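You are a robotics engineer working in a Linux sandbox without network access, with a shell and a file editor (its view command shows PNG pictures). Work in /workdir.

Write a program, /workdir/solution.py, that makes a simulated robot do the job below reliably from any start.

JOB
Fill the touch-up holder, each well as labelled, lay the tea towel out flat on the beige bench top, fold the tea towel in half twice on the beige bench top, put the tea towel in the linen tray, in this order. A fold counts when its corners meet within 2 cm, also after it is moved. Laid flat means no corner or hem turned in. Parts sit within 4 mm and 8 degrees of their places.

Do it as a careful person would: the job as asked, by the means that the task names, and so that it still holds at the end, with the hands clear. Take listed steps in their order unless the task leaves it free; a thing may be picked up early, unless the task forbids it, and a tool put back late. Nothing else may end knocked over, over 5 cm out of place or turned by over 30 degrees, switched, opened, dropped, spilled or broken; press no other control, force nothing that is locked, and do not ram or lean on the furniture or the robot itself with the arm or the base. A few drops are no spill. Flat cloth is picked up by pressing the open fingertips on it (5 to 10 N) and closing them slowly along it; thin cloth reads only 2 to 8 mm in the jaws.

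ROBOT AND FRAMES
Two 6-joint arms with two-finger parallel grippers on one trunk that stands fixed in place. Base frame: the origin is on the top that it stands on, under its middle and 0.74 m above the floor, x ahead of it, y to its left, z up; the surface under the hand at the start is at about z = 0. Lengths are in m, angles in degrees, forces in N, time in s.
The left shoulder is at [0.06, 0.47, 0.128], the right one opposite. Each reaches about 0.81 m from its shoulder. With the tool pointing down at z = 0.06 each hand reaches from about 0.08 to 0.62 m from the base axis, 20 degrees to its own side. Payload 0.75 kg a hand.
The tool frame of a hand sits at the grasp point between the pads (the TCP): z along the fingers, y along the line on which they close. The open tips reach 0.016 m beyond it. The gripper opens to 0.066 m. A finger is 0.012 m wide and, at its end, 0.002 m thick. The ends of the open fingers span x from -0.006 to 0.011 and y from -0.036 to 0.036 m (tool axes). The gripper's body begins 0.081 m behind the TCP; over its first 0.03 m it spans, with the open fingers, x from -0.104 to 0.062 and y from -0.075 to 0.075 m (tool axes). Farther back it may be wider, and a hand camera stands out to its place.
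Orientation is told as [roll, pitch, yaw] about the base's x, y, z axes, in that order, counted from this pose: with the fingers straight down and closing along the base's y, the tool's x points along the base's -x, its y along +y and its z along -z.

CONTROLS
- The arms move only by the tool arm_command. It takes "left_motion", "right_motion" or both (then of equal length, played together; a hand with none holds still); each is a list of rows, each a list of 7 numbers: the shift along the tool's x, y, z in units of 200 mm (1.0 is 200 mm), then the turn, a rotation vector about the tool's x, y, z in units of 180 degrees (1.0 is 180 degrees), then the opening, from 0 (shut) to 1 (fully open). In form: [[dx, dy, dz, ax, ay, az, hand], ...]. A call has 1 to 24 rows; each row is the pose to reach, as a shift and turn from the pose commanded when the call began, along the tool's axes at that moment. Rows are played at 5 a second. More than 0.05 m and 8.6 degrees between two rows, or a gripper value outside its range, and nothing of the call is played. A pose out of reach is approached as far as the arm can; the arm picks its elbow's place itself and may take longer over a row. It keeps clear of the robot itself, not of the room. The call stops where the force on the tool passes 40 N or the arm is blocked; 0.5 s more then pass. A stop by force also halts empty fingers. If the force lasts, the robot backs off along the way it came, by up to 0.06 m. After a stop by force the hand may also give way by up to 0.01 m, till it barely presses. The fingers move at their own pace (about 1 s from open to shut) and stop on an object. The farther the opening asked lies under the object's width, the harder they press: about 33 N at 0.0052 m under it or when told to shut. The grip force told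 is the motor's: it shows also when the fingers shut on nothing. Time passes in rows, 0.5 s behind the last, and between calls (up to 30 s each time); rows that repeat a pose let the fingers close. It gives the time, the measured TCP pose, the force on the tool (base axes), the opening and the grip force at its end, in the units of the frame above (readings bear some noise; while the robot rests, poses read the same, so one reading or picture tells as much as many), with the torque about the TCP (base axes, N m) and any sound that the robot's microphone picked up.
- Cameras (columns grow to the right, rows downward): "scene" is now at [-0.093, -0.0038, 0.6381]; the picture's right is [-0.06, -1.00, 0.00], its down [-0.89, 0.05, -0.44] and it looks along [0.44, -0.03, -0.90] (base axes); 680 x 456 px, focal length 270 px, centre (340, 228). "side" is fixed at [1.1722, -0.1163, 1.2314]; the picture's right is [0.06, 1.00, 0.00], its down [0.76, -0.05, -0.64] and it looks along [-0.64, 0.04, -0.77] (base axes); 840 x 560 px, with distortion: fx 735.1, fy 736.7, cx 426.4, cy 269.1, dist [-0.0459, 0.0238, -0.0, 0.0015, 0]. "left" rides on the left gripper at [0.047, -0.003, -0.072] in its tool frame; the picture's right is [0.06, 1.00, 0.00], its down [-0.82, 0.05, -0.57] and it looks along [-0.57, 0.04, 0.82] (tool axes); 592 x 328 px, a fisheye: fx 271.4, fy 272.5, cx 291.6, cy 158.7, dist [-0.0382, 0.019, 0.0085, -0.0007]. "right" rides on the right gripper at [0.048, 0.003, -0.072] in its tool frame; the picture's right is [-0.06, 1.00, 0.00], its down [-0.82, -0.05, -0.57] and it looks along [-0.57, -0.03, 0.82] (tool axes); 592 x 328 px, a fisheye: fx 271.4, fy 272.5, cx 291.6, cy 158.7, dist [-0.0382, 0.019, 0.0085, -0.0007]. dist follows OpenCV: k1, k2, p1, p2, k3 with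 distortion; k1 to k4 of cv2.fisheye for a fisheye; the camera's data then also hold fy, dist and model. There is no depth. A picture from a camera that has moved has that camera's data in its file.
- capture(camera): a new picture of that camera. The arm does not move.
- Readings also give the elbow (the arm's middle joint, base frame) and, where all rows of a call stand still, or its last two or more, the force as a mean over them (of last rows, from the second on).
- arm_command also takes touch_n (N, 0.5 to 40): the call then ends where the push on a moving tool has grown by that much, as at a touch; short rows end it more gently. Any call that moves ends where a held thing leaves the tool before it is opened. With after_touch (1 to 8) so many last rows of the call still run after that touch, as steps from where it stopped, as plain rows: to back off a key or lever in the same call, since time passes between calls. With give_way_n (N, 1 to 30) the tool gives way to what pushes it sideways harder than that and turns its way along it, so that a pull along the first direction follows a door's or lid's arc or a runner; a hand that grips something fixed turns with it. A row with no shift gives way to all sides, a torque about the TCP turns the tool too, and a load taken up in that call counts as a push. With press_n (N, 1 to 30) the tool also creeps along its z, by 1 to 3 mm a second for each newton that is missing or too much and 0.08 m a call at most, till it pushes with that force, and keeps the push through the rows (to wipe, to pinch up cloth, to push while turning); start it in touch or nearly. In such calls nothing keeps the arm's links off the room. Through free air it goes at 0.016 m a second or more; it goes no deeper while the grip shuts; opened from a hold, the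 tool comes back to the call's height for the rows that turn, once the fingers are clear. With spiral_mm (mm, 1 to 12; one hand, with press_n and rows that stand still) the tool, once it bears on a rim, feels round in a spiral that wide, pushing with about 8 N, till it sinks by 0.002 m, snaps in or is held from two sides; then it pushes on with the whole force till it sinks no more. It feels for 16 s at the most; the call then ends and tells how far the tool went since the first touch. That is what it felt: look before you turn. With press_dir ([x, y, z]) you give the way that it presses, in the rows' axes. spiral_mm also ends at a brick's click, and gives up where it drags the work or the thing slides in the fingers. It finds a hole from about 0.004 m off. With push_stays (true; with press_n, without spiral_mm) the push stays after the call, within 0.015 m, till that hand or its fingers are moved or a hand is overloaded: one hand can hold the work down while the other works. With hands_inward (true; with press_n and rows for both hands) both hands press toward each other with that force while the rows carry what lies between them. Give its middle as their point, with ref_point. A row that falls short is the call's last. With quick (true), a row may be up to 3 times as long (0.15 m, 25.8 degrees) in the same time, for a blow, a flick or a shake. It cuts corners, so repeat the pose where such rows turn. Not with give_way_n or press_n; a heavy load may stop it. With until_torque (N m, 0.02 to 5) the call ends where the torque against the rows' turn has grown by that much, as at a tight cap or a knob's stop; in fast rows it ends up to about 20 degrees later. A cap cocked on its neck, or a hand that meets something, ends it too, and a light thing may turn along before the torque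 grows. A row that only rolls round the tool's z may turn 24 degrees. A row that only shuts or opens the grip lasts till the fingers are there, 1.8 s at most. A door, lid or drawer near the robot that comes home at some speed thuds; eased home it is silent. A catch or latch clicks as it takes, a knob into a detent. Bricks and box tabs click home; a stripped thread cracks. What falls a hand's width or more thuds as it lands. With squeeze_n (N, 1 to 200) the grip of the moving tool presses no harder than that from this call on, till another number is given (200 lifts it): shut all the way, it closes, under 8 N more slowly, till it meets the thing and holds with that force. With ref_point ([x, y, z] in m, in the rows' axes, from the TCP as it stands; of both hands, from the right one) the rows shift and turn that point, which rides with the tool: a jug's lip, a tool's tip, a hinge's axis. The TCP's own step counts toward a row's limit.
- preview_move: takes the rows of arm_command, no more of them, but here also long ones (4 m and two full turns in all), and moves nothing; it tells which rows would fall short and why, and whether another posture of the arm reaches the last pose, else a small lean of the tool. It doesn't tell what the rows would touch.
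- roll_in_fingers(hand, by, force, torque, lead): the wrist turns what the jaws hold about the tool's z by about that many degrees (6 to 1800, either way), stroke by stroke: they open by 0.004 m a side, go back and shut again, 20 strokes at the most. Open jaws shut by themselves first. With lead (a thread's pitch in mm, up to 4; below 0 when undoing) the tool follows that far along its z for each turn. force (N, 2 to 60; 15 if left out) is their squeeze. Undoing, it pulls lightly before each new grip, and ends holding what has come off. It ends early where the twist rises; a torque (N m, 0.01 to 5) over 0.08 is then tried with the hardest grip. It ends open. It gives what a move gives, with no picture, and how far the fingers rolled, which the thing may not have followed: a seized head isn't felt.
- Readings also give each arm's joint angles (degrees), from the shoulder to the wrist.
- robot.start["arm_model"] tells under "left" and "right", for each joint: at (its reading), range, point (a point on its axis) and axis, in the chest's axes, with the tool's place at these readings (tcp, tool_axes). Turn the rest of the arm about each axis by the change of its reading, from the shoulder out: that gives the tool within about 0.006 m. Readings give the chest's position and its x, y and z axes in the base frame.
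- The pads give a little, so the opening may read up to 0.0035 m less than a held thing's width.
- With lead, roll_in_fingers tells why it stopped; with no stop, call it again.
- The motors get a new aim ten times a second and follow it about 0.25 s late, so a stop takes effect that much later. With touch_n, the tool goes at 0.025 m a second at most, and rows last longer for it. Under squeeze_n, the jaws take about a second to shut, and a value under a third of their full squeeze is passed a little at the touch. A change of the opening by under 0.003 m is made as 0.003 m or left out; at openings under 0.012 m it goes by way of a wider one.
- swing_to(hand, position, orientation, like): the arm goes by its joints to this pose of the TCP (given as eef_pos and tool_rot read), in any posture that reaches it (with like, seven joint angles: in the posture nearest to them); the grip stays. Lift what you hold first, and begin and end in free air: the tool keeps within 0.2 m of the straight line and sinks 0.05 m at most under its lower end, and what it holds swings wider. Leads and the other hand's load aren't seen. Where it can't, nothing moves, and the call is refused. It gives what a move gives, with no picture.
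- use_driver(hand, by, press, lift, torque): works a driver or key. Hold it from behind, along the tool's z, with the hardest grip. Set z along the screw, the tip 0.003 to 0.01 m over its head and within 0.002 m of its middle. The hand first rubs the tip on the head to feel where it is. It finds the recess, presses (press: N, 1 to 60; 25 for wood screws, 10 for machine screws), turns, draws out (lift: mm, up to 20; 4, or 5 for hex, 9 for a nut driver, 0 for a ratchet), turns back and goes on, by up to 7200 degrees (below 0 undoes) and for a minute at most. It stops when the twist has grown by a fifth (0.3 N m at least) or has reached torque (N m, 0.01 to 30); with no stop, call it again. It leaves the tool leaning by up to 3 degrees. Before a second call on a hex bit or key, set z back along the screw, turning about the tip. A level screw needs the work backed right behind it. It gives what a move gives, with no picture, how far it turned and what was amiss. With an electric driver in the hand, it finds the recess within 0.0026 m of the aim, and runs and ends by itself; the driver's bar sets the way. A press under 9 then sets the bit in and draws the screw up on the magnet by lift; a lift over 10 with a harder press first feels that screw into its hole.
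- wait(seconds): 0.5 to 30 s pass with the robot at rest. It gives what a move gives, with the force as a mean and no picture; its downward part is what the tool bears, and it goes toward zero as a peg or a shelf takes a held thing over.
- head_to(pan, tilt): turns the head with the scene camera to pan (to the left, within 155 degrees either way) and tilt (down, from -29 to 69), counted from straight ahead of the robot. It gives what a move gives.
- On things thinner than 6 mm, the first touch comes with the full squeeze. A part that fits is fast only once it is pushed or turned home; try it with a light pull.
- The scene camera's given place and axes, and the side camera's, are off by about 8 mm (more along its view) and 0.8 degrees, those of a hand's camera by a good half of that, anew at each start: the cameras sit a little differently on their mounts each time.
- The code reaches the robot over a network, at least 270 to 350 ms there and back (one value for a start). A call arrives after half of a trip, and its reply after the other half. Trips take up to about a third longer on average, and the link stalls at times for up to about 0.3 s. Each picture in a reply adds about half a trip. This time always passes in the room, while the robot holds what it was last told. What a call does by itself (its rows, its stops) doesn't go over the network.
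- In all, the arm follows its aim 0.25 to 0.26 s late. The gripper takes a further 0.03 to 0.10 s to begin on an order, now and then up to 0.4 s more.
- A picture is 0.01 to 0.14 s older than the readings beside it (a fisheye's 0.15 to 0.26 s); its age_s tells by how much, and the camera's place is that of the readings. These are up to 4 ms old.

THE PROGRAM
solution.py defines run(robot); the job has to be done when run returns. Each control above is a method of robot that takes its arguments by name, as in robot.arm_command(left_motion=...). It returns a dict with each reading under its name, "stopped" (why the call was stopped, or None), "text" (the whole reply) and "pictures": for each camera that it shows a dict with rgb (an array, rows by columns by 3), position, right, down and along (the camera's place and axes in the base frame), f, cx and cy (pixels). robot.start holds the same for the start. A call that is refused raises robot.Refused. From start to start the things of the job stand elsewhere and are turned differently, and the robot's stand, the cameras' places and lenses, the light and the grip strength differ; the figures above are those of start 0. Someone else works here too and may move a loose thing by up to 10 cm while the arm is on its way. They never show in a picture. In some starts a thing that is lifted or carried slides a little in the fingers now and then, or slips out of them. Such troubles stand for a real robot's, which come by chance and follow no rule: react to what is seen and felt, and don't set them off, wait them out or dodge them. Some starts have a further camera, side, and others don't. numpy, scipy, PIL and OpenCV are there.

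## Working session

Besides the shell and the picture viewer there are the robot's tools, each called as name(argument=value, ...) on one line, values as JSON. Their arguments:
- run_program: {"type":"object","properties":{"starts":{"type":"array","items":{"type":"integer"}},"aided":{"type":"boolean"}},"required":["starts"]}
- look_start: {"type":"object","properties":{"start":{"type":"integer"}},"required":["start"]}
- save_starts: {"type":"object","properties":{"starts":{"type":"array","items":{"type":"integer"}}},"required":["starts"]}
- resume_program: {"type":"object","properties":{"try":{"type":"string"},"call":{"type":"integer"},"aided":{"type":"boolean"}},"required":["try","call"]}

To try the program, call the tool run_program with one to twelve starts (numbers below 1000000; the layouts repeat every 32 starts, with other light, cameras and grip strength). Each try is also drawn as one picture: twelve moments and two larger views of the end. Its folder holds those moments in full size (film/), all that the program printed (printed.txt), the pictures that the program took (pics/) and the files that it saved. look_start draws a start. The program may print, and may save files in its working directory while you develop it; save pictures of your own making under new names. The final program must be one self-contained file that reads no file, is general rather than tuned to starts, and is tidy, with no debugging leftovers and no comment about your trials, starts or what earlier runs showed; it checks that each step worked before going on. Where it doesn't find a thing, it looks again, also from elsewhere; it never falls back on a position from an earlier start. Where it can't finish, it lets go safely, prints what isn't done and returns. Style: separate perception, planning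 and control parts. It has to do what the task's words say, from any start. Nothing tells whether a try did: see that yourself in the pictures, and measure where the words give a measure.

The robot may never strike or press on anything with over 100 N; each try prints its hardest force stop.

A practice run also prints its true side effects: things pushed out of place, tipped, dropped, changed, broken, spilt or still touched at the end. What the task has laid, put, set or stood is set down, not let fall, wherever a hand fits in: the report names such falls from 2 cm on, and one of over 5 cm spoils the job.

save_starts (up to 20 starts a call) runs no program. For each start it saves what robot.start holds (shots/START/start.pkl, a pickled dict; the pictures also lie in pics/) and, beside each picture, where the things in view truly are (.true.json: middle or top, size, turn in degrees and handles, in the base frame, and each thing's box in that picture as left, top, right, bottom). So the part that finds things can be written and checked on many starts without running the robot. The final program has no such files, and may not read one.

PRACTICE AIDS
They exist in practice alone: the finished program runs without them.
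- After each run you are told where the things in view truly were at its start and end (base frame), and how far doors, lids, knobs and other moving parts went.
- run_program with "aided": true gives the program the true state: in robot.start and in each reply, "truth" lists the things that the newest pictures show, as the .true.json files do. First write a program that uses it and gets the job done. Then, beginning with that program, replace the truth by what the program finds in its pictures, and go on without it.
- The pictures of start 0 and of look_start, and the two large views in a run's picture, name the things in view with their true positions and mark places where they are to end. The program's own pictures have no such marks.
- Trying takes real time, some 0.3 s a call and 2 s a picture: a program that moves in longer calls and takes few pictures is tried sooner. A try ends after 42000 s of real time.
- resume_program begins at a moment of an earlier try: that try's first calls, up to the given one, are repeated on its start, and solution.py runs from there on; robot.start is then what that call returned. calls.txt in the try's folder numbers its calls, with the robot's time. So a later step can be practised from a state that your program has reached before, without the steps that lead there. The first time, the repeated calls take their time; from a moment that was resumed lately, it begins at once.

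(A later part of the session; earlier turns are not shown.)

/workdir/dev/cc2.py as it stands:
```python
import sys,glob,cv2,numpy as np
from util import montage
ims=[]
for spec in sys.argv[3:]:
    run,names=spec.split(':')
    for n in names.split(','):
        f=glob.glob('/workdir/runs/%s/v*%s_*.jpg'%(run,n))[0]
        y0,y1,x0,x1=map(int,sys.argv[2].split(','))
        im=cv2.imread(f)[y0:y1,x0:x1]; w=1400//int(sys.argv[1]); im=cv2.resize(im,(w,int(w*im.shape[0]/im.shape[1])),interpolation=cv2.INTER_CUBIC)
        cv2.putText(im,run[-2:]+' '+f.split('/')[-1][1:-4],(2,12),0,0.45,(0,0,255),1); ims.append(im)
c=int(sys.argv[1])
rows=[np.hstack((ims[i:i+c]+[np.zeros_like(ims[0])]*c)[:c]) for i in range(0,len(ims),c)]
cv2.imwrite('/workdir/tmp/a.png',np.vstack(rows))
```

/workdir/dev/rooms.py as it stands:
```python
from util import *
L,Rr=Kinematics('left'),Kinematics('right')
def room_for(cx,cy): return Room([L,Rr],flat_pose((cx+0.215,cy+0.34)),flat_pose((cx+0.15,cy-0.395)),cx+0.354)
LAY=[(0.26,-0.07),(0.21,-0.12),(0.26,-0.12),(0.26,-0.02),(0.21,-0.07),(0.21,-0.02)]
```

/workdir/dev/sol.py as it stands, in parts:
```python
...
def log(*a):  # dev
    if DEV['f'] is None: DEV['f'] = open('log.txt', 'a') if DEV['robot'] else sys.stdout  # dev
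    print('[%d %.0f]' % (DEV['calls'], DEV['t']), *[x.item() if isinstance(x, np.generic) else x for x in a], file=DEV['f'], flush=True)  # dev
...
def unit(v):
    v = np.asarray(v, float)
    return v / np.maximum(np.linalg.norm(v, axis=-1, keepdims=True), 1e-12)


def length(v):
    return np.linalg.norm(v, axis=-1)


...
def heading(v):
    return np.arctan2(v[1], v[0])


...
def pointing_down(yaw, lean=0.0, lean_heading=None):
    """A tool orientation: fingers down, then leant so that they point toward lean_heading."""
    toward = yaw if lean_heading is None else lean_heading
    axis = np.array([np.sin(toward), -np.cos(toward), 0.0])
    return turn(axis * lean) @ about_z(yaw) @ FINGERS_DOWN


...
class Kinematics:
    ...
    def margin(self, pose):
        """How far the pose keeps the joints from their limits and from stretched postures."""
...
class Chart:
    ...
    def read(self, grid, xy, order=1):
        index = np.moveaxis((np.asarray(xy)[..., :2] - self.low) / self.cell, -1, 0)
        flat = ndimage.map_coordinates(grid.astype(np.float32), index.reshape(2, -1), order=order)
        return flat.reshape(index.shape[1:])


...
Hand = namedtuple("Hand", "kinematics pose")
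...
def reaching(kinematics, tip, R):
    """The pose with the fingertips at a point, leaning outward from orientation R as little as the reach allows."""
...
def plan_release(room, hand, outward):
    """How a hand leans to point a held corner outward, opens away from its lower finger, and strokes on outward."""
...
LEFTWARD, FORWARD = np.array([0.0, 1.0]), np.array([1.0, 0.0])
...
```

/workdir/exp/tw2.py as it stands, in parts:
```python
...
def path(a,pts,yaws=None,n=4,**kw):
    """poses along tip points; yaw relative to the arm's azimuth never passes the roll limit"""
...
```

```bash
cd /workdir; python3 dev/tl.py '101*' | sed -E 's/ dist \[[^]]*\]//; s/ laid//; s/ open//; s/0\.00//g' | cut -c1-200
```

```text
101_start81 F@363 
   [228 363] f0 0.25: H Er4.1 C.284 miss C.459 
   [309 525] f0 0.58: H1 Tl3.6 Tr2.6 
   [359 616] f0 0.83: H-1,1 Tl2.2 Tr2.4 
   [406 720] f0 0.84: H1 Tl2.9 Tr2.9 
   [449 806] f0 0.86: H-1,1 Tl11.3 Tr2.4 !the towel clings to a finger C.426 C.429 laid 
   [562 1018] f0 0.59: H1 Tl3.8 Tr2.6 
   [608 1106] f0 0.85: H1,-1 Tl2.4 Tr2.6 
   [655 1194] f0 1.0: [14 12 39 26 ][106 106 107 163 ] H-1,1,-1,1,1 Tl1.9 Tr2.4 
   [706 1295] f0 0.99: [21 15 16 6 ][ 94 106 105 130 ] H1,-1,1,-1 Tl2.2 Tr3.1 
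   [755 1394] f0 0.99: [16 18 27 20 ][ 96 110 105 140 ] H-1,1,-1,1,1 Tl1.9 Tr2.4 
   [807 1500] f0 0.94: [32 18 17 40 ][121 115 109 141 ] H1,-1,1,-1 Tl2.4 Tr2.4
101_start82 F@370 
   [230 370] f0 0.25: H Er4.5 C.328 C.416 
   [292 496] f0 0.62: [-1 7 32 72 ][180 109 106 98 ] H1,1 Tl2.6 Tr1.9 
   [350 612] f0 0.64: [-10 11 13 78 ][180 99 113 97 ] H1,1 Tl2.9 Tr2.6 
   [403 721] f0 0.65: [ 1 8 25 47 ][180 101 98 115 ] H1,1 Tl2.9 Tr2.6 !the towel clings to a finger C.418 C.353 C.390 laid 
   [528 968] f0 0.39: H El3.8 C.356 C.422 
   [590 1106] f0 0.45: [51 6 12 37 ][111 109 180 180 ] H-1,1,1 Tl2.9 Tr4.8 
   [649 1244] f0 0.47: H1 Tl2.2 Tr3.5 
   [697 1334] f0 0.9: [17 3 4 14 ][110 102 180 105 ] H-1,-1,1 Tl2.6 Tr2.2 
   [751 1444] f0 1.0: [19 9 9 20 ][108 110 109 100 ] H1,-1,1,-1 Tl2.2 Tr2.6
101_start83 F@347 
   [226 347] f0 0.24: H Er3.8 C.343 C.432 
   [290 468] f0 0.58: H1 Tl3.6 Tr2.3 
   [337 550] f0 0.71: H-1,1,1 Tl4.2 Tr2.7 
   [389 648] f0 0.75: H1,-1 Tl3.4 Tr2.7 
   [436 736] f0 0.96: [ 8 11 50 25 ][111 92 105 133 ] H-1,1,-1,1,1,1 Tl2.5 Tr2.7 !the towel slipped out of one hand C.423 miss miss C.475 
   [568 987] f0 0.58: H1 Tl4.0 Tr2.3 
   [616 1076] f0 0.86: H-1,1 Tl2.3 Tr2.5 
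   [666 1176] f0 0.95: [54 9 9 31 ][153 115 107 109 ] H1,-1,1,-1 Tl2.5 Tr2.7 
   [718 1274] f0 0.96: [18 16 25 14 ][108 114 113 111 ] SHUT [25, 3] 
   [780 1372] f1 0.51: 
   [799 1412] f1 0.5: strip 01 5 32 12 03 420 12 427 02 428 13 419 SHUT [46, 29] 
   [878 1532] f2 0.26: packet 01 7 32 4 03 12 12 6 02 9 13 8 
   [911 1594] f2 0.27: packet 01 7 32 3 03 11 12 5 02 8 13 8 DONE@1603
101_start84 !the arm was stopped on its way {'name': 'c F@407 
   [252 407] f0 0.22: H Er3.8 C.333 C.438 
   [324 545] f0 0.57: H1 Tl3.5 Tr2.3 
   [373 637] f0 0.76: H-1,1 Tl3.5 Tr2.0 
   [426 747] f0 0.79: H1 Tl2.6 Tr2.3 
   [470 826] f0 0.96: [14 16 10 -6 ][ 97 92 114 180 ] H-1,-1,1 Tl0.0 Tl2.3 Tr2.3 
   [543 970] f0 0.97: [52 14 7 11 ][123 96 115 90 ] H1,-1,1,-1 Tl2.3 Tr2.6 
   [592 1066] f0 0.98: [25 20 19 9 ][ 96 150 117 107 ] H-1,1,1 Tl2.3 Tr2.3 
   [646 1183] f0 0.97: H1,-1,-1 Tl2.9 Tr2.3 
   [693 1274] f0 0.98: [15 26 20 14 ][112 143 115 105 ] H-1,1,-1,1 Tl0.0 Tl2.3 Tr2.3 
   [759 1406] f0 0.98: [53 16 15 8 ][ 97 147 111 107 ] H1,-1,1,-1 Tl2.0 Tr2.3 
   [806 1501] f0 0.98: [28 12 19 11 ][101 147 111 103 ] H1,-1,-1,1 Er2.6 C.401 C.413
101_start85 F@385 
   [239 385] f0 0.25: H Er5.5 C.307 C.431 
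   [301 520] f0 0.55: H1,-1 Tl3.9 Tr2.3 
   [351 608] f0 0.85: H-1,1 Tl2.3 Tr2.5 
   [396 696] f0 0.97: [37 15 5 17 ][110 108 107 105 ] H1,-1,1,-1 Tl2.5 Tr2.3 
   [443 785] f0 0.97: [11 12 17 16 ][104 116 112 113 ] SHUT [25, 25] 
   [519 902] f1 0.52: 
   [538 943] f1 0.51: strip 01 7 32 8 03 426 12 429 02 429 13 426 SHUT [42, 29] 
   [602 1054] f2 0.25: packet 01 9 32 2 03 12 12 6 02 9 13 8 
   [634 1117] f2 0.27: packet 01 13 32 4 03 12 12 5 02 10 13 8 DONE@1126
101_start86 F@371 
   [230 371] f0 0.19: H Er5.1 C.333 C.436 
   [296 513] f0 0.6: H1 Tl3.5 Tr2.3 
   [343 611] f0 0.84: H-1,1 Tl0.0 Tl2.3 Tr2.7 
   [400 734] f0 0.99: [22 24 12 8 ][105 111 109 113 ] H1,-1,1,-1 Tl2.7 Tr2.3 
   [451 833] f0 0.99: [16 14 19 17 ][106 113 113 118 ] SHUT [27, 27] 
   [513 936] f1 0.51: 
   [532 977] f1 0.5: strip 01 2 32 8 03 421 12 428 02 428 13 421 SHUT [51, 31] 
   [596 1098] f2 0.27: packet 01 4 32 6 03 9 12 9 02 9 13 10 
   [628 1162] f2 0.27: packet 01 4 32 4 03 7 12 6 02 7 13 8 DONE@1172
101_start87 F@358 
   [226 358] f0 0.22: H Er2.9 C.296 C.404 
   [296 488] f0 0.56: H1,1 Tl2.6 Tr5.8 
   [342 587] f0 0.84: H-1,1 Tl2.6 Tr2.2 
   [395 685] f0 0.99: [27 9 9 13 ][104 112 104 107 ] H1,-1,1,-1 Tl2.6 Tr2.2 
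   [447 787] f0 0.98: [17 9 22 13 ][104 111 115 109 ] SHUT [26, 29] 
   [509 889] f1 0.51: 
   [528 930] f1 0.5: strip 01 7 32 9 03 424 12 422 02 428 13 418 SHUT [22, 16] !the fold's line was not pinched evenly and 
   [579 1015] f1 0.49: 
   [592 1046] f1 0.5: strip 01 9 32 8 03 431 12 426 02 435 13 422 SHUT [22, 26] !the fold's line was not pinched evenly and 
   [660 1149] f1 0.5: 
   [673 1180] f1 0.5: strip 01 10 32 7 03 414 12 408 02 418 13 404 REJECT 
   [677 1189] f0 0.5: H El2.9 C.411 C.420 
   [743 1322] f0 0.56: H1,1 Tl2.9 Tr2.6 !the towel clings to a finger C.415 C.398 laid 
   [848 1527] f0 0.57: H1 Tl2.6 Tr3.2
101_start88 !the primer pot is not where it was {'name' F@383 
   [235 383] f0 0.24: H Er10.9 C.416 C.431 
   [307 519] f0 0.49: H1,1,-1 Tl2.7 Tr2.6 
   [353 612] f0 0.74: H-1,1,1 Tl2.7 Tr2.2 
   [401 712] f0 0.91: [52 13 34 28 ][ 98 112 109 154 ] H1,-1,1,-1 Tl2.6 Tr2.2 
   [449 804] f0 0.91: [48 9 32 31 ][ 98 110 107 146 ] H-1,1,-1,1 Tl1.9 Tr2.7 
   [506 927] f0 0.85: [16 45 36 61 ][ 68 147 100 148 ] H1,-1,1,-1,-1 Tl3.1 Tr2.6 
   [559 1036] f0 0.9: [45 43 28 38 ][103 158 109 120 ] H1,-1,1,-1,-1,1 Tl2.7 Tr2.4 
   [613 1145] f0 0.92: [43 45 43 21 ][101 159 112 152 ] H-1,1,-1,1,-1 Tl1.7 Tr2.2 
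   [667 1252] f0 0.98: [18 50 8 9 ][102 157 107 105 ] H1,-1,1,-1 Tl2.4 Tr2.4 
   [717 1347] f0 0.97: [22 35 25 17 ][100 160 106 109 ] H-1,1,-1,1,1,-1,1 Tl2.7 Tr2.6 
   [769 1467] f0 0.83: [29 68 11 44 ][ 93 152 110 112 ] H1,-1,1,-1,-1,-1 Er2.2 C.369 miss C.419
101_start89 !the polish jar is not where it was {'name' !the arm was stopped on its way {'name': 's !the swab tube has to be taken anew {'name' !the cleaner bottle is not where it was {'n !the cleaner
   [327 574] f0 0.22: H Er9.0 C.329 C.422 
   [389 697] f0 0.59: H1,1 Tl3.0 Tr3.0 
   [437 789] f0 0.79: H-1,1,1 Tl2.3 Tr2.3 
   [487 884] f0 0.78: H1,-1 Tl2.8 Tr2.5 
   [531 973] f0 0.85: [35 13 88 34 ][152 118 112 101 ] H-1,1,-1,1 Tl2.3 Tr2.3 
   [582 1083] f0 0.89: [25 13 28 15 ][180 118 109 108 ] H1,1,-1,1 Tl2.8 Tr2.3 
   [631 1182] f0 0.98: [15 17 12 9 ][105 116 109 104 ] SHUT [3, 3] 
   [693 1288] f1 0.52: 
   [712 1329] f1 0.5: strip 01 2 32 3 03 429 12 429 02 428 13 430 SHUT [37, 3] 
   [781 1445] f2 0.27: packet 01 6 32 9 03 11 12 11 02 15 13 11 
   [814 1509] f2 0.27: packet 01 9 32 6 03 12 12 5 02 7 13 9 DONE@1518
101_start90 F@356 
   [226 356] f0 0.23: H Er6.5 C.277 C.411 
   [292 489] f0 0.6: [-20 31 -33 28 ][115 156 180 180 ] H-1,1 Tl2.6 Tr3.1 
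   [348 610] f0 0.6: H1,1 Tl2.9 Tr2.1 !the towel slipped out of one hand C.387 C.426 
   [442 788] f0 0.58: H1 Tl2.3 Tr3.6 
   [488 871] f0 0.85: H-1,1 Tl2.3 Tr0.0 Tr4.7 
   [551 992] f0 0.9: [91 22 36 15 ][113 151 109 102 ] H1,-1,1 Tl2.3 Tr3.1 
   [606 1097] f0 0.95: [19 20 45 15 ][108 122 117 109 ] H-1,1,-1,1 Tl2.6 Tr2.3 
   [660 1214] f0 0.96: [20 16 36 12 ][109 110 111 100 ] H1,-1,1,-1 Tl2.3 Tr2.9 
   [714 1314] f0 0.96: [16 9 63 14 ][114 118 135 107 ] H-1,1,-1,1,1 Tl2.9 Tr3.1 
   [768 1434] f0 0.97: [31 17 11 13 ][112 107 95 105 ] H1,-1,1,-1 Tl2.6 Tr2.1
101_start91 !the sanding paste pot is not where it was  F@393 
   [242 393] f0 0.27: H Er1.5 C.370 C.366 C.430 
   [326 564] f0 0.57: H1 Tl2.6 Tr2.4 
   [376 659] f0 0.81: H-1,1 Tl2.2 Tr1.9 
   [422 747] f0 0.99: [27 9 11 16 ][111 110 121 103 ] H1,-1,1,-1 Tl2.6 Tr2.4 
   [471 848] f0 0.98: [18 15 24 15 ][105 109 113 103 ] SHUT [24, 24] 
   [533 947] f1 0.51: 
   [552 988] f1 0.5: strip 01 11 32 7 03 425 12 421 02 427 13 419 SHUT [24, 36] !the fold's line was not pinched evenly and 
   [600 1076] f1 0.49: 
   [613 1107] f1 0.5: strip 01 11 32 3 03 430 12 424 02 430 13 423 SHUT [22, 27] !the fold's line was not pinched evenly and 
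   [667 1198] f1 0.5: 
   [680 1229] f1 0.51: strip 01 11 32 3 03 424 12 416 02 424 13 416 SHUT [36, 32] 
   [758 1356] f2 0.28: packet 01 32 32 25 03 7 12 14 02 23 13 36 REJECT 
   [762 1365] f0 0.28: H Er0.0 Er2.4 C.194 C.249 C.339 C.410
101_start92 F@381 
   [238 381] f0 0.25: H Er2.7 C.346 C.420 
   [301 521] f0 0.56: H1 Tl3.2 Tr2.0 
   [351 619] f0 0.77: H-1,1 Tl2.9 Tr2.2 
   [400 712] f0 0.84: H1,-1 Tl2.4 Tr2.4 
   [442 787] f0 0.92: [ 22 12 22 -12 ][122 107 111 180 ] H-1,-1 Tl2.2 Tr2.2 
   [501 906] f0 0.98: [26 9 14 10 ][107 112 110 91 ] H1,-1,1,-1 Tl2.2 Tr2.2 
   [550 1000] f0 0.98: [17 8 23 9 ][107 107 115 113 ] SHUT [25, 25] 
   [641 1133] f1 0.51: 
   [660 1174] f1 0.5: strip 01 14 32 5 03 419 12 427 02 423 13 423 SHUT [34, 2] 
   [730 1289] f2 0.25: packet 01 14 32 10 03 20 12 9 02 11 13 18 
   [763 1352] f2 0.26: packet 01 15 32 11 03 18 12 10 02 13 13 19 DONE@1361
```

```bash
cd /workdir/dev; python3 rel.py -q '101*'; cat > cc.py <<'E'
import sys,glob,cv2,numpy as np,re
ims=[]
for run in sys.argv[1].split(','):
    L=open('/workdir/runs/%s/log.txt'%run).read()
    for c,a,b,o,z,ang in re.findall(r'\[(\d+) \d+\] +corner (-?1) (-?1) corner (\d) off .* z (\d+) angle (\d+)',L):
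        if int(ang)<int(sys.argv[2]): continue
        f='/workdir/runs/%s/v%04d_corner%s%s.jpg'%(run,int(c),a,b)
        im=cv2.imread(f)[30:170,30:170]; im=cv2.resize(im,(200,200),interpolation=cv2.INTER_CUBIC)
        cv2.putText(im,'%s %s c%s z%s a%s'%(run[-2:],c,o,z,ang),(2,12),0,0.45,(0,255,255),1); ims.append(im)
rows=[np.hstack((ims[i:i+7]+[np.zeros_like(ims[0])]*7)[:7]) for i in range(0,len(ims),7)]
print(len(ims)); cv2.imwrite('/workdir/tmp/a.png',np.vstack(rows[:6]))
E
python3 cc.py $(cd ../runs; ls -d 101_start8[134589] 101_start9[012] | tr '\n' ',' | sed 's/,$//') 120
```

```text
('42', False, 'L') 32 good 20 | clean holds 18 good 14
('42', False, 'R') 32 good 17 | clean holds 22 good 13
('42', True, 'L') 39 good 32 | clean holds 23 good 21
('42', True, 'R') 39 good 35 | clean holds 28 good 28
35
```

View /workdir/tmp/a.png

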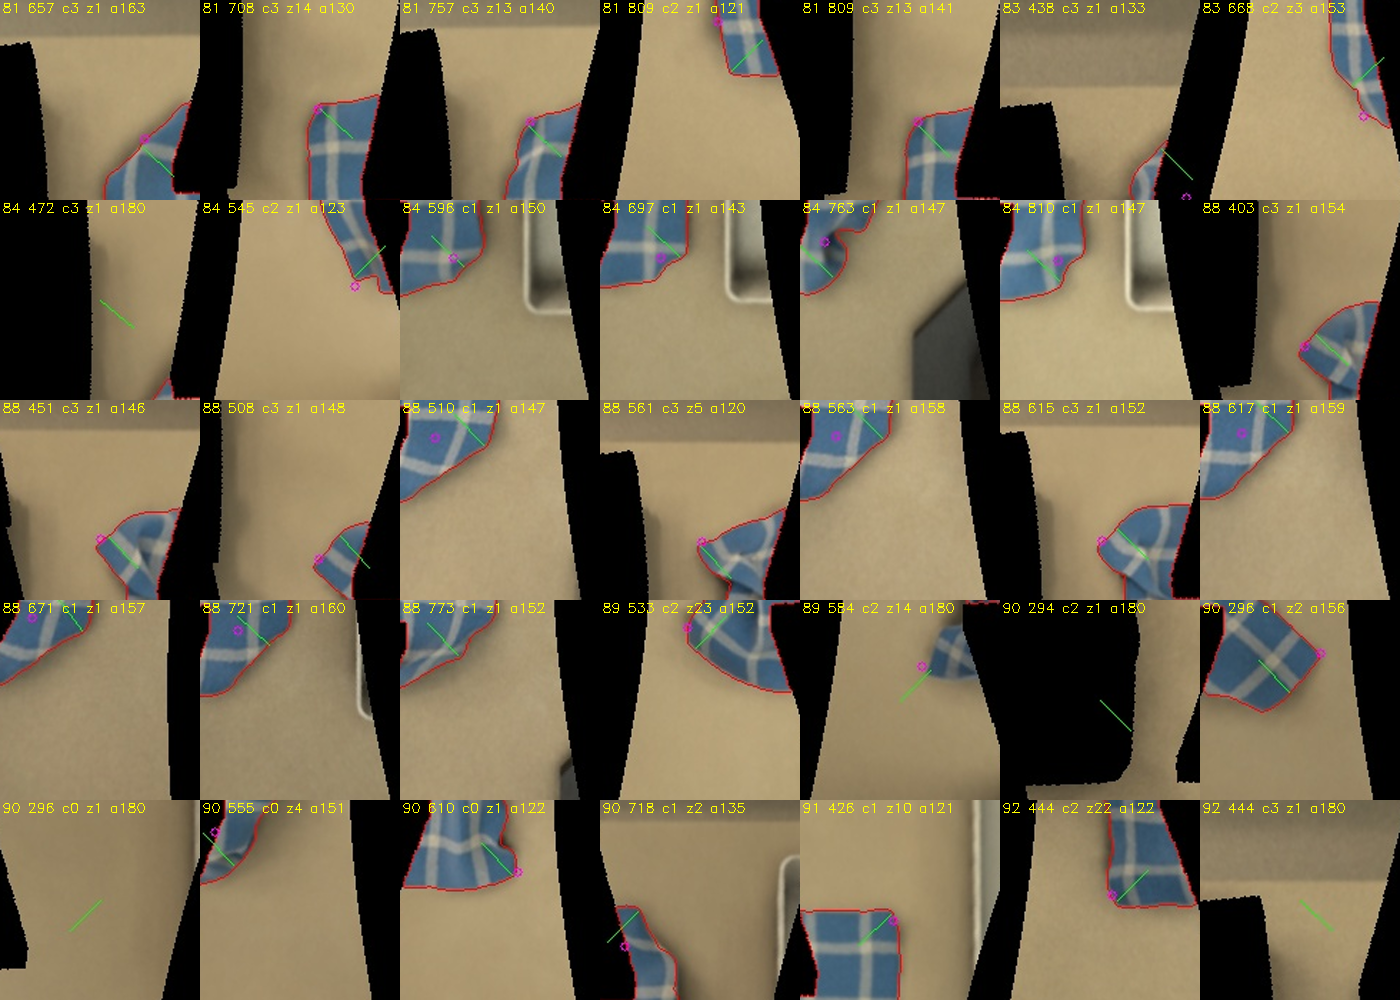

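```bash
cd /workdir/dev; for s in 81 82 83 84 85 86 87 88 89 90 91 92; do echo -n "$s:$(ls ../runs/101_start$s | grep -c side) "; done; echo; for r in 101_start88 101_start84 098_start65; do echo $r; grep -E "hem TRUE|laid TRUE" ../runs/$r/log.txt | tail -16 | sed -E 's/ 02 .*//; s/TRUE //; s/, /,/g' | cut -c1-150; done
```

```text
81:46 82:46 83:47 84:41 85:27 86:27 87:45 88:42 89:33 90:40 91:44 92:33 
101_start88
[390 691] laid [[444,-271,2],[196,-252,31],[196,64,72],[407,138,1]] 01 250 32 235 03 411 12 319
[431 772] hem [[145,-271,316],[124,-275,74],[51,74,100],[134,108,306]] 01 243 32 225 03 379 12 357
[438 785] laid [[510,-263,20],[256,-288,1],[260,62,6],[495,110,27]] 01 256 32 241 03 373 12 350
[487 887] hem [[478,-315,94],[401,-275,309],[392,72,307],[499,60,114]] 01 232 32 221 03 376 12 347
[495 905] laid [[441,-314,2],[196,-274,25],[186,80,41],[419,111,1]] 01 249 32 238 03 426 12 355
[541 1004] hem [[138,-268,315],[140,-245,98],[69,66,111],[139,117,319]] 01 218 32 225 03 385 12 319
[548 1017] laid [[503,-263,21],[298,-235,1],[273,88,6],[501,116,39]] 01 208 32 232 03 379 12 324
[595 1112] hem [[131,-258,315],[127,-257,117],[63,54,113],[133,86,313]] 01 198 32 214 03 344 12 318
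[602 1125] laid [[498,-255,25],[297,-251,1],[256,71,4],[495,85,29]] 01 202 32 241 03 340 12 325
[648 1213] hem [[417,-329,121],[378,-254,300],[392,82,306],[492,65,101]] 01 198 32 229 03 402 12 336
[656 1231] laid [[410,-333,1],[175,-254,21],[185,88,40],[452,89,5]] 01 249 32 269 03 424 12 343
[699 1315] hem [[139,-277,318],[140,-262,105],[75,117,89],[144,99,312]] 01 214 32 234 03 376 12 385
[706 1328] laid [[506,-276,28],[298,-260,1],[248,127,2],[504,97,25]] 01 210 32 259 03 373 12 390
[750 1427] hem [[425,-337,118],[387,-254,310],[389,96,298],[412,77,56]] 01 213 32 244 03 419 12 350
[758 1446] laid [[414,-325,1],[174,-261,20],[186,110,28],[431,96,5]] 01 249 32 246 03 421 12 371
[846 1617] laid [[415,-193,2],[199,-294,70],[262,14,2],[196,148,66]] 01 248 32 163 03 410 12 322
101_start84
[415 724] laid [[432,-294,1],[190,-288,33],[175,-49,1],[443,46,1]] 01 244 32 284 03 340 12 242
[452 793] hem [[144,-293,327],[141,-345,108],[101,48,52],[139,0,259]] 01 225 32 216 03 301 12 399
[459 806] laid [[496,-287,19],[260,-347,2],[211,74,2],[438,1,1]] 01 244 32 238 03 294 12 424
[521 929] hem [[444,-352,88],[397,-325,312],[392,24,285],[380,50,72]] 01 230 32 215 03 407 12 350
[529 947] laid [[435,-329,1],[193,-323,30],[183,45,25],[429,99,3]] 01 244 32 253 03 428 12 368
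[574 1034] hem [[149,-326,316],[140,-358,94],[79,54,75],[143,44,300]] 01 224 32 234 03 370 12 417
[581 1047] laid [[498,-324,18],[279,-342,1],[241,61,2],[491,43,29]] 01 220 32 252 03 367 12 405
[625 1140] hem [[409,-378,87],[405,-331,311],[400,34,301],[401,45,64]] 01 229 32 237 03 424 12 365
[633 1158] laid [[430,-358,1],[198,-327,26],[193,42,26],[437,63,3]] 01 235 32 246 03 421 12 369
[675 1241] hem [[126,-326,329],[127,-354,122],[96,53,72],[126,52,300]] 01 209 32 230 03 379 12 411
[682 1254] laid [[492,-325,30],[272,-346,1],[243,61,1],[496,48,23]] 01 223 32 254 03 373 12 408
[737 1365] hem [[416,-359,102],[383,-305,310],[391,24,287],[400,58,73]] 01 217 32 217 03 418 12 330
[745 1384] laid [[427,-336,1],[180,-302,28],[180,42,24],[421,83,3]] 01 251 32 245 03 419 12 344
[788 1468] hem [[146,-326,328],[143,-351,117],[134,58,87],[142,44,304]] 01 212 32 218 03 371 12 410
[795 1481] laid [[493,-322,31],[274,-343,1],[245,62,6],[489,46,20]] 01 222 32 245 03 368 12 406
[866 1638] laid [[404,-221,1],[184,-318,93],[402,-12,1],[190,98,78]] 01 257 32 251 03 392 12 387
098_start65
[329 554] laid [[489,-276,22],[251,-256,1],[402,-25,13],[498,112,38]] 01 240 32 169 03 388 12 276
[371 636] hem [[447,-164,118],[398,-287,304],[337,59,198],[384,122,309]] 01 228 32 136 03 350 12 367
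[379 655] laid [[402,-175,7],[194,-290,21],[201,-54,1],[179,124,33]] 01 238 32 182 03 374 12 237
[420 732] hem [[128,-267,323],[118,-293,102],[61,27,125],[145,103,311]] 01 223 32 218 03 371 12 326
[427 744] laid [[501,-256,21],[263,-274,1],[283,149,5],[508,110,34]] 01 240 32 230 03 366 12 423
[475 835] hem [[428,-298,83],[397,-264,305],[404,113,299],[462,98,84]] 01 227 32 223 03 397 12 377
[483 854] laid [[432,-299,4],[191,-269,22],[197,120,37],[429,115,20]] 01 244 32 233 03 414 12 389
[529 948] hem [[140,-278,313],[153,-275,84],[102,136,92],[149,97,305]] 01 229 32 222 03 375 12 414
[536 961] laid [[489,-278,15],[299,-255,1],[250,129,6],[515,113,25]] 01 192 32 266 03 392 12 387
[590 1068] hem [[139,-257,331],[121,-296,109],[120,112,82],[142,100,310]] 01 226 32 229 03 358 12 409
[597 1080] laid [[503,-252,42],[312,-267,1],[259,115,5],[508,104,23]] 01 196 32 250 03 357 12 386
[672 1227] laid [[412,-177,1],[188,-281,78],[220,120,4],[205,156,56]] 01 259 32 65 03 396 12 409
[714 1315] hem [[442,-188,129],[401,-298,310],[419,68,171],[409,130,294]] 01 216 32 138 03 360 12 392
[722 1334] laid [[402,-183,1],[195,-307,27],[344,40,1],[202,141,30]] 01 243 32 177 03 382 12 379
[761 1405] hem [[128,-263,323],[92,-277,96],[195,115,203],[137,100,306]] 01 230 32 119 03 364 12 419
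[768 1418] laid [[493,-255,35],[251,-245,1],[434,139,3],[499,106,28]] 01 245 32 77 03 361 12 425
```

```bash
cd /workdir/dev; python3 cc2.py 3 60,260,130,420 101_start88:0431,0541,0595,0699 101_start84:0574,0675,0788 098_start65:0529,0590 101_start81:0637,0737 2>&1 | tail -1; ls ../runs/101_start81 | grep hem_side
```

```text
v0341_hem_side.jpg
v0387_hem_side.jpg
v0431_hem_side.jpg
v0487_hem_side.jpg
v0590_hem_side.jpg
v0637_hem_side.jpg
v0687_hem_side.jpg
v0737_hem_side.jpg
v0788_hem_side.jpg
v0841_hem_side.jpg
```

View /workdir/tmp/a.png

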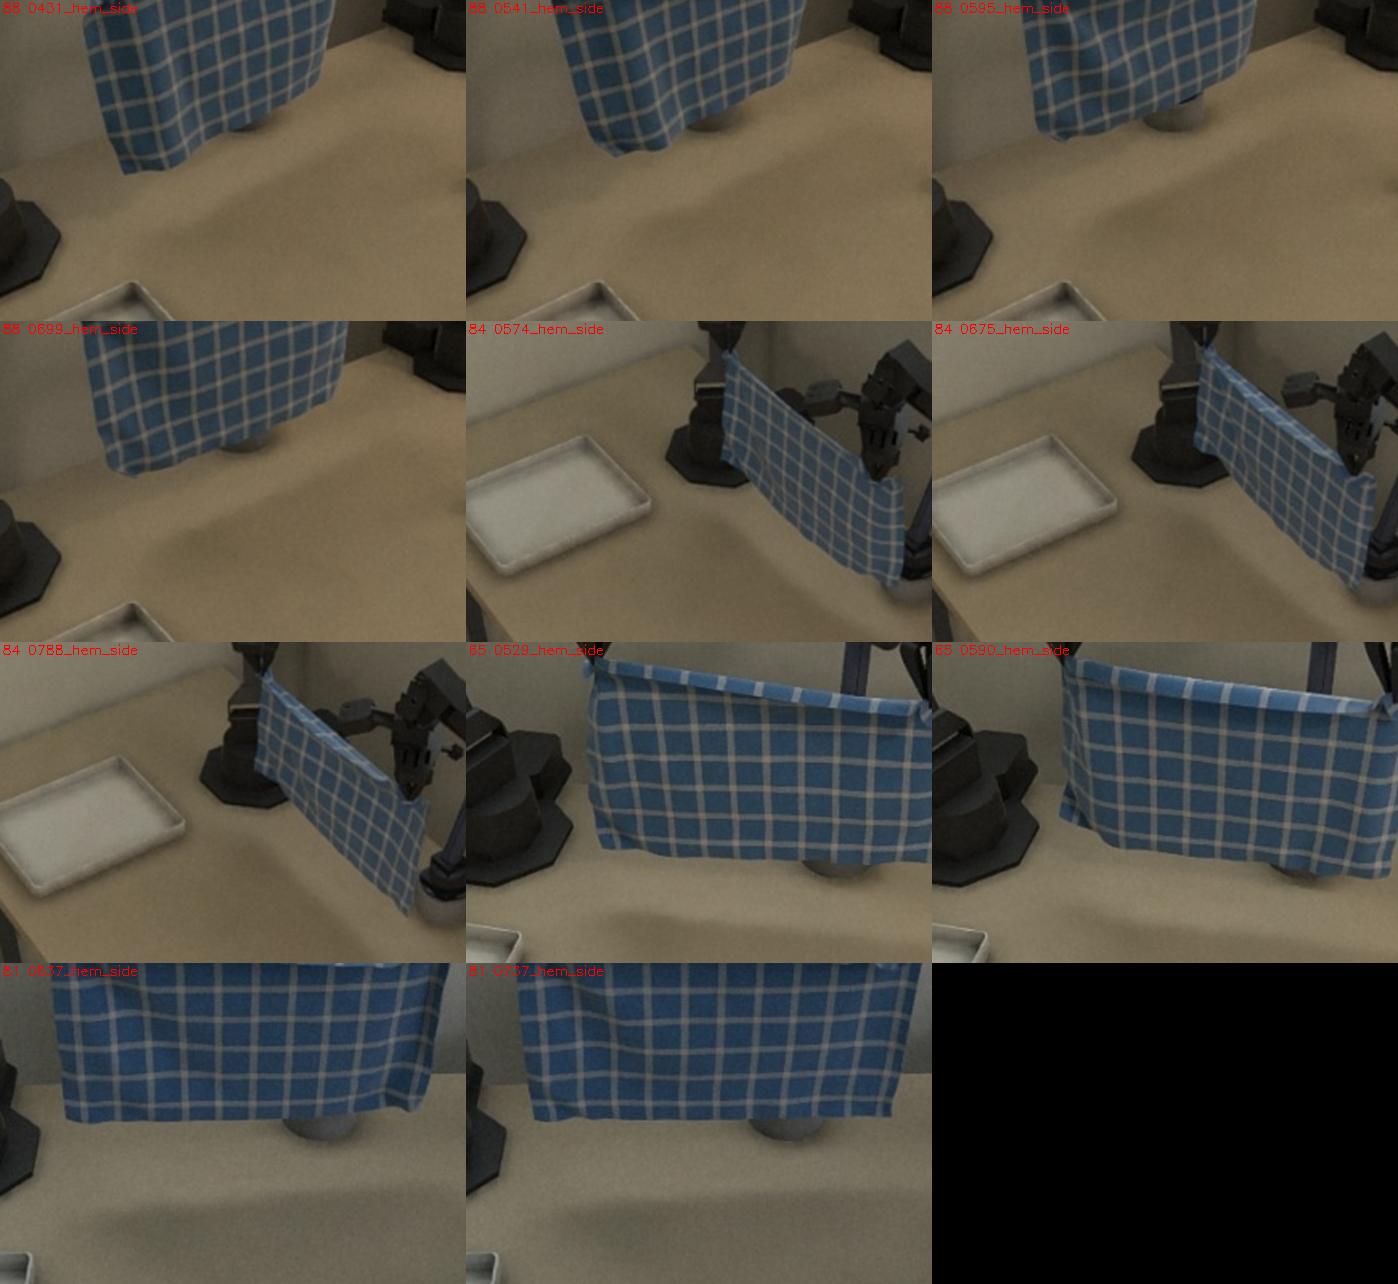

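```bash
cd /workdir/dev; cat > rel2.py <<'E'
import sys,re,os
from util import *
rows=[]
for d in sorted(sum((glob.glob('/workdir/runs/'+a) for a in sys.argv[1:]),[])):
    if not os.path.exists(d+'/log.txt'): continue
    tips=None; laid=None; hem=False; leans=[]; leant=None
    for l in open(d+'/log.txt'):
        m=re.match(r'\[(\d+) (\d+)\] +(.*)',l)
        if not m: continue
        c,t,s=m.groups()
        C=np.array(eval(re.search(r'\[\[.*\]\]',s)[0]),float) if 'TRUE [[' in s else None
        if s.startswith('hem TRUE'): hem=True; leans=[]; H=C
        if s.startswith('release'): leans.append(s[8:])
        if s.startswith('tip '): offs=globals().setdefault('OF',{}); offs[s.split()[1][0].upper()]=(re.search(r'angle (\d+)',s)[1],length(np.array(re.search(r'off \[(.*?)\]',s)[1].split(),float)))
        if s.startswith('lay ['): tips=[np.array(x.split(),float) for x in re.findall(r'\[(.*?)\]',s)]
        if s.startswith('laid TRUE') and hem: laid=C; t0=tips
        if s.startswith('leant TRUE'): leant=C; t1=tips; cl=c
        if s.startswith('TROUBLE'): leant=None
        if s.startswith('STEP') and C is not None:
            if leant is not None:
                for k,side in enumerate('LR'):
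                    tp=t0[k]; i=length(laid-tp).argmin(); j={0:1,1:0,2:3,3:2}[i]
                    far=tp[0]>350; way=unit(np.array([1 if far else -1,(1,-1)[k]])); acr=way*[1,-1]
                    f=lambda p,q:((p-q)[:2]@way,(p-q)[:2]@acr,p[2]-q[2])
                    rows.append(('far ' if far else 'near',side,d[-2:],cl,i,*OF[side],leans[k],tp[2],t1[k][2],*f(laid[i],tp),*f(leant[i],t1[k]),*f(C[i],t1[k])[:2]))
            leant=None; hem=False
for r in sorted(rows,key=lambda r:(r[0],r[1],r[-2])):
    if r[6]<12 and (r[0]=='near' or '-a' in sys.argv): print('%s %s %s %4s c%d a%3s o%2.0f %-14s z%2.0f %2.0f (%3.0f %3.0f %3.0f) (%3.0f %3.0f %3.0f) -> %3.0f %3.0f'%r)
for key in sorted({r[:2] for r in rows}):
    v=np.array([r[8:] for r in rows if r[:2]==key and r[6]<12]); print(key,len(v),np.median(v,axis=0).round(),'good',(v[:,-2]>35).sum())
E
python3 rel2.py '101*'; python3 - <<'E'
from rooms import *
import sol
sol.log=lambda *a:None
for cx,cy in ((0.26,-0.07),(0.21,-0.12)):
  room=room_for(cx,cy)
  for far in (1,-1):
    for k,side in ((L,1),(Rr,-1)):
      out=unit(far*FORWARD+side*LEFTWARD)
      for flip in (1,-1):
        p=reaching(k,np.array([0.495 if far>0 else 0.2,room.lane+side*0.18,0.04]),pointing_down(heading(out)+flip*np.pi/2))
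        r=plan_release(room,Hand(k,p),out)
        print(cy,far,side,flip,'%.2f'%k.margin(p),p.R[:,2].round(2),r.leant.R[:,2].round(2),np.round(r.shifts[1],3))
E
```

```text
near L 88  761 c2 a 98 o 5 lean 42 0.025  z43 46 (  9   9 -15) ( 18   2 -13) ->   6  15
near L 81  799 c2 a103 o 4 lean 42 0.025  z42 45 ( 13 -19 -15) ( 17 -20  -6) ->  16 -23
near L 90  760 c3 a114 o 3 lean 42 0.025  z41 45 (  6   9 -19) ( 11  13 -12) ->  28  58
near L 90  543 c3 a105 o 4 lean 42 0.025  z42 46 ( 11  -2 -14) ( 14   1  -6) ->  37  28
near L 81  698 c2 a117 o 7 lean 42 0.025  z41 46 (  2 -19 -25) ( 22  -2 -16) ->  41  33
near L 87  387 c3 a100 o10 lean 42 0.025  z40 43 (  6   4 -14) ( 14   4  -9) ->  41  49
near L 90  652 c3 a113 o 4 lean 42 0.025  z43 47 (  0   3 -16) (  7   3 -11) ->  41  34
near L 83  658 c2 a 90 o 5 lean 42 0.025  z41 46 (  4   2  -3) (  4   1  -3) ->  49  26
near L 82  743 c3 a118 o 3 lean 42 0.025  z41 45 ( 10   4 -12) ( 15   5  -5) ->  51  11
near L 82  641 c3 a105 o 5 lean 42 0.025  z41 43 (  6  12  -9) ( 11  11  -7) ->  52  31
near L 90  340 c3 a113 o 5 lean 42 0.025  z40 42 (  8  -6 -19) ( 12  -6 -15) ->  55  18
near L 86  392 c2 a113 o 8 lean 42 0.025  z40 43 (  4   6  -5) (  8   5  -4) ->  58  37
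near L 84  532 c2 a111 o 5 lean 42 0.025  z43 47 ( 13  11 -18) ( 22  12  -4) ->  62  24
near L 85  388 c2 a 97 o 7 lean 42 0.025  z41 43 ( -4  -3  -2) ( -2  -4   1) ->  64  -1
near L 91  414 c3 a 94 o11 lean 42 0.025  z42 45 ( 18   5 -10) ( 21   4   2) ->  64   6
near L 89  574 c2 a121 o 2 lean 34 0.025  z42 46 ( 26  -5  -2) ( 24  -7  13) ->  64  -4
near L 84  636 c2 a102 o 5 lean 42 0.025  z40 43 (  6   4 -14) ( 13   6 -11) ->  69  20
near L 92  493 c2 a120 o 5 lean 42 0.025  z41 45 ( 24  13  -9) ( 24  13  -2) ->  71  15
near L 84  748 c2 a100 o 6 lean 42 0.025  z42 46 ( 14  10 -18) ( 23  11 -10) ->  74  28
near R 88  498 c1 a112 o 4 lean 42 0.025  z39 40 (  5  -1 -14) ( 11  -1  -7) ->   4  12
near R 89  479 c1 a106 o 4 lean 42 0.025  z41 42 ( 11  -4 -19) ( 24  -6  -3) ->  15  22
near R 83  381 c1 a 98 o10 lean 42 0.025  z40 41 ( 10   1 -20) ( 21   5 -21) ->  19 -11
near R 90  340 c1 a102 o 4 lean 42 0.025  z40 41 ( -1  -8 -10) (  5 -11  -6) ->  23  -7
near R 85  388 c1 a107 o 3 lean 42 0.025  z40 40 (  6   4 -16) ( 12   4 -11) ->  33  64
near R 81  799 c1 a110 o 7 lean 42 0.025  z40 41 ( 14  -4  -7) ( 13  -6  -5) ->  40  15
near R 81  398 c1 a100 o 4 lean 42 0.025  z41 41 ( -1  -2 -10) (  6  -3  -2) ->  42  24
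near R 86  392 c1 a102 o 4 lean 42 0.025  z41 41 (  6   2 -12) ( 12   1  -2) ->  46   2
near R 81  698 c1 a105 o 6 lean 42 0.025  z40 41 (  1  -3 -11) (  7  -4  -5) ->  48  -8
near R 84  532 c1 a 98 o 4 lean 42 0.025  z41 41 ( 10  -0 -11) ( 16  -1  -3) ->  49  45
near R 83  658 c1 a 94 o 9 lean 42 0.025  z40 39 ( 11   9  -9) ( 14   8  -5) ->  50  57
near R 84  418 c1 a 95 o 4 lean 42 0.025  z41 41 ( 13   1  -8) ( 15  -1  -3) ->  50  43
near R 88  393 c1 a101 o 2 lean 42 0.025  z41 42 (  6  -2 -10) ( 10  -3  -4) ->  52  11
near R 82  641 c1 a 93 o 8 lean 42 0.0    z40 40 ( -4  11  -3) ( -1  13  -6) ->  52  52
near R 91  414 c0 a 95 o 2 lean 42 0.025  z41 42 ( 10  14 -19) ( 16  15 -16) ->  52  47
near R 92  493 c1 a102 o 3 lean 42 0.025  z41 42 ( 10  -0 -10) ( 14   0  -4) ->  54  25
near R 89  574 c1 a119 o 2 lean 42 0.025  z42 42 ( 14   1 -13) ( 19   1  -8) ->  58  31
near R 90  652 c0 a100 o 0 lean 42 0.025  z41 41 (  4  -2  -3) (  3  -3   0) ->  59  -9
near R 82  743 c0 a109 o 2 lean 42 0.025  z40 40 (  2   4  -2) (  1   3  -1) ->  59  25
near R 92  392 c1 a 95 o 5 lean 42 0.025  z42 43 ( 11   2 -11) ( 16   2  -6) ->  62  28
near R 90  760 c0 a106 o 3 lean 42 0.025  z41 42 ( -1  -6 -15) ( 11  -8  -8) ->  66  -9
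near R 87  387 c0 a108 o 5 lean 42 0.025  z41 41 (  7   0  -3) (  8  -1  -1) ->  71  -3
('far ', 'L') 31 [ 38.  37.   5.   1. -10.  10.   1.  -5.  57.  13.] good 29
('far ', 'R') 36 [ 37.  38.   6.  -2. -13.  14.  -1.  -4.  60.  19.] good 34
('near', 'L') 19 [ 41.  45.   8.   4. -14.  14.   4.  -6.  52.  24.] good 16
('near', 'R') 22 [ 41.  41.   7.  -0. -10.  12.  -1.  -5.  50.  23.] good 17
-0.07 1 1 1 -0.02 [ 0.48 -0.42 -0.77] [ 0.48 -0.42 -0.77] [0.   0.   0.01]
-0.07 1 1 -1 0.13 [ 0.  0. -1.] [ 0.47  0.47 -0.74] [0.031 0.031 0.017]
-0.07 1 -1 1 0.70 [ 0.  0. -1.] [ 0.47 -0.47 -0.74] [ 0.031 -0.031  0.017]
-0.07 1 -1 -1 0.27 [ 0.  0. -1.] [ 0.  0. -1.] [0.   0.   0.01]
-0.07 -1 1 1 0.81 [ 0.  0. -1.] [-0.47  0.47 -0.74] [-0.031  0.031  0.017]
-0.07 -1 1 -1 0.81 [ 0.  0. -1.] [-0.47  0.47 -0.74] [-0.031  0.031  0.017]
-0.07 -1 -1 1 0.67 [ 0.  0. -1.] [-0.47 -0.47 -0.74] [-0.031 -0.031  0.017]
-0.07 -1 -1 -1 0.67 [ 0.  0. -1.] [-0.47 -0.47 -0.74] [-0.031 -0.031  0.017]
-0.12 1 1 1 -0.08 [ 0.5  -0.49 -0.71] [ 0.5  -0.49 -0.71] [0.   0.   0.01]
-0.12 1 1 -1 0.22 [ 0.13 -0.13 -0.98] [ 0.6   0.36 -0.71] [0.028 0.033 0.016]
-0.12 1 -1 1 0.76 [ 0.  0. -1.] [ 0.47 -0.47 -0.74] [ 0.031 -0.031  0.017]
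-0.12 1 -1 -1 0.37 [ 0.  0. -1.] [ 0.22 -0.22 -0.95] [ 0.034 -0.034  0.008]
-0.12 -1 1 1 0.80 [ 0.  0. -1.] [-0.47  0.47 -0.74] [-0.031  0.031  0.017]
-0.12 -1 1 -1 0.81 [ 0.  0. -1.] [-0.47  0.47 -0.74] [-0.031  0.031  0.017]
-0.12 -1 -1 1 0.59 [ 0.  0. -1.] [-0.47 -0.47 -0.74] [-0.031 -0.031  0.017]
-0.12 -1 -1 -1 0.59 [ 0.  0. -1.] [-0.47 -0.47 -0.74] [-0.031 -0.031  0.017]
```

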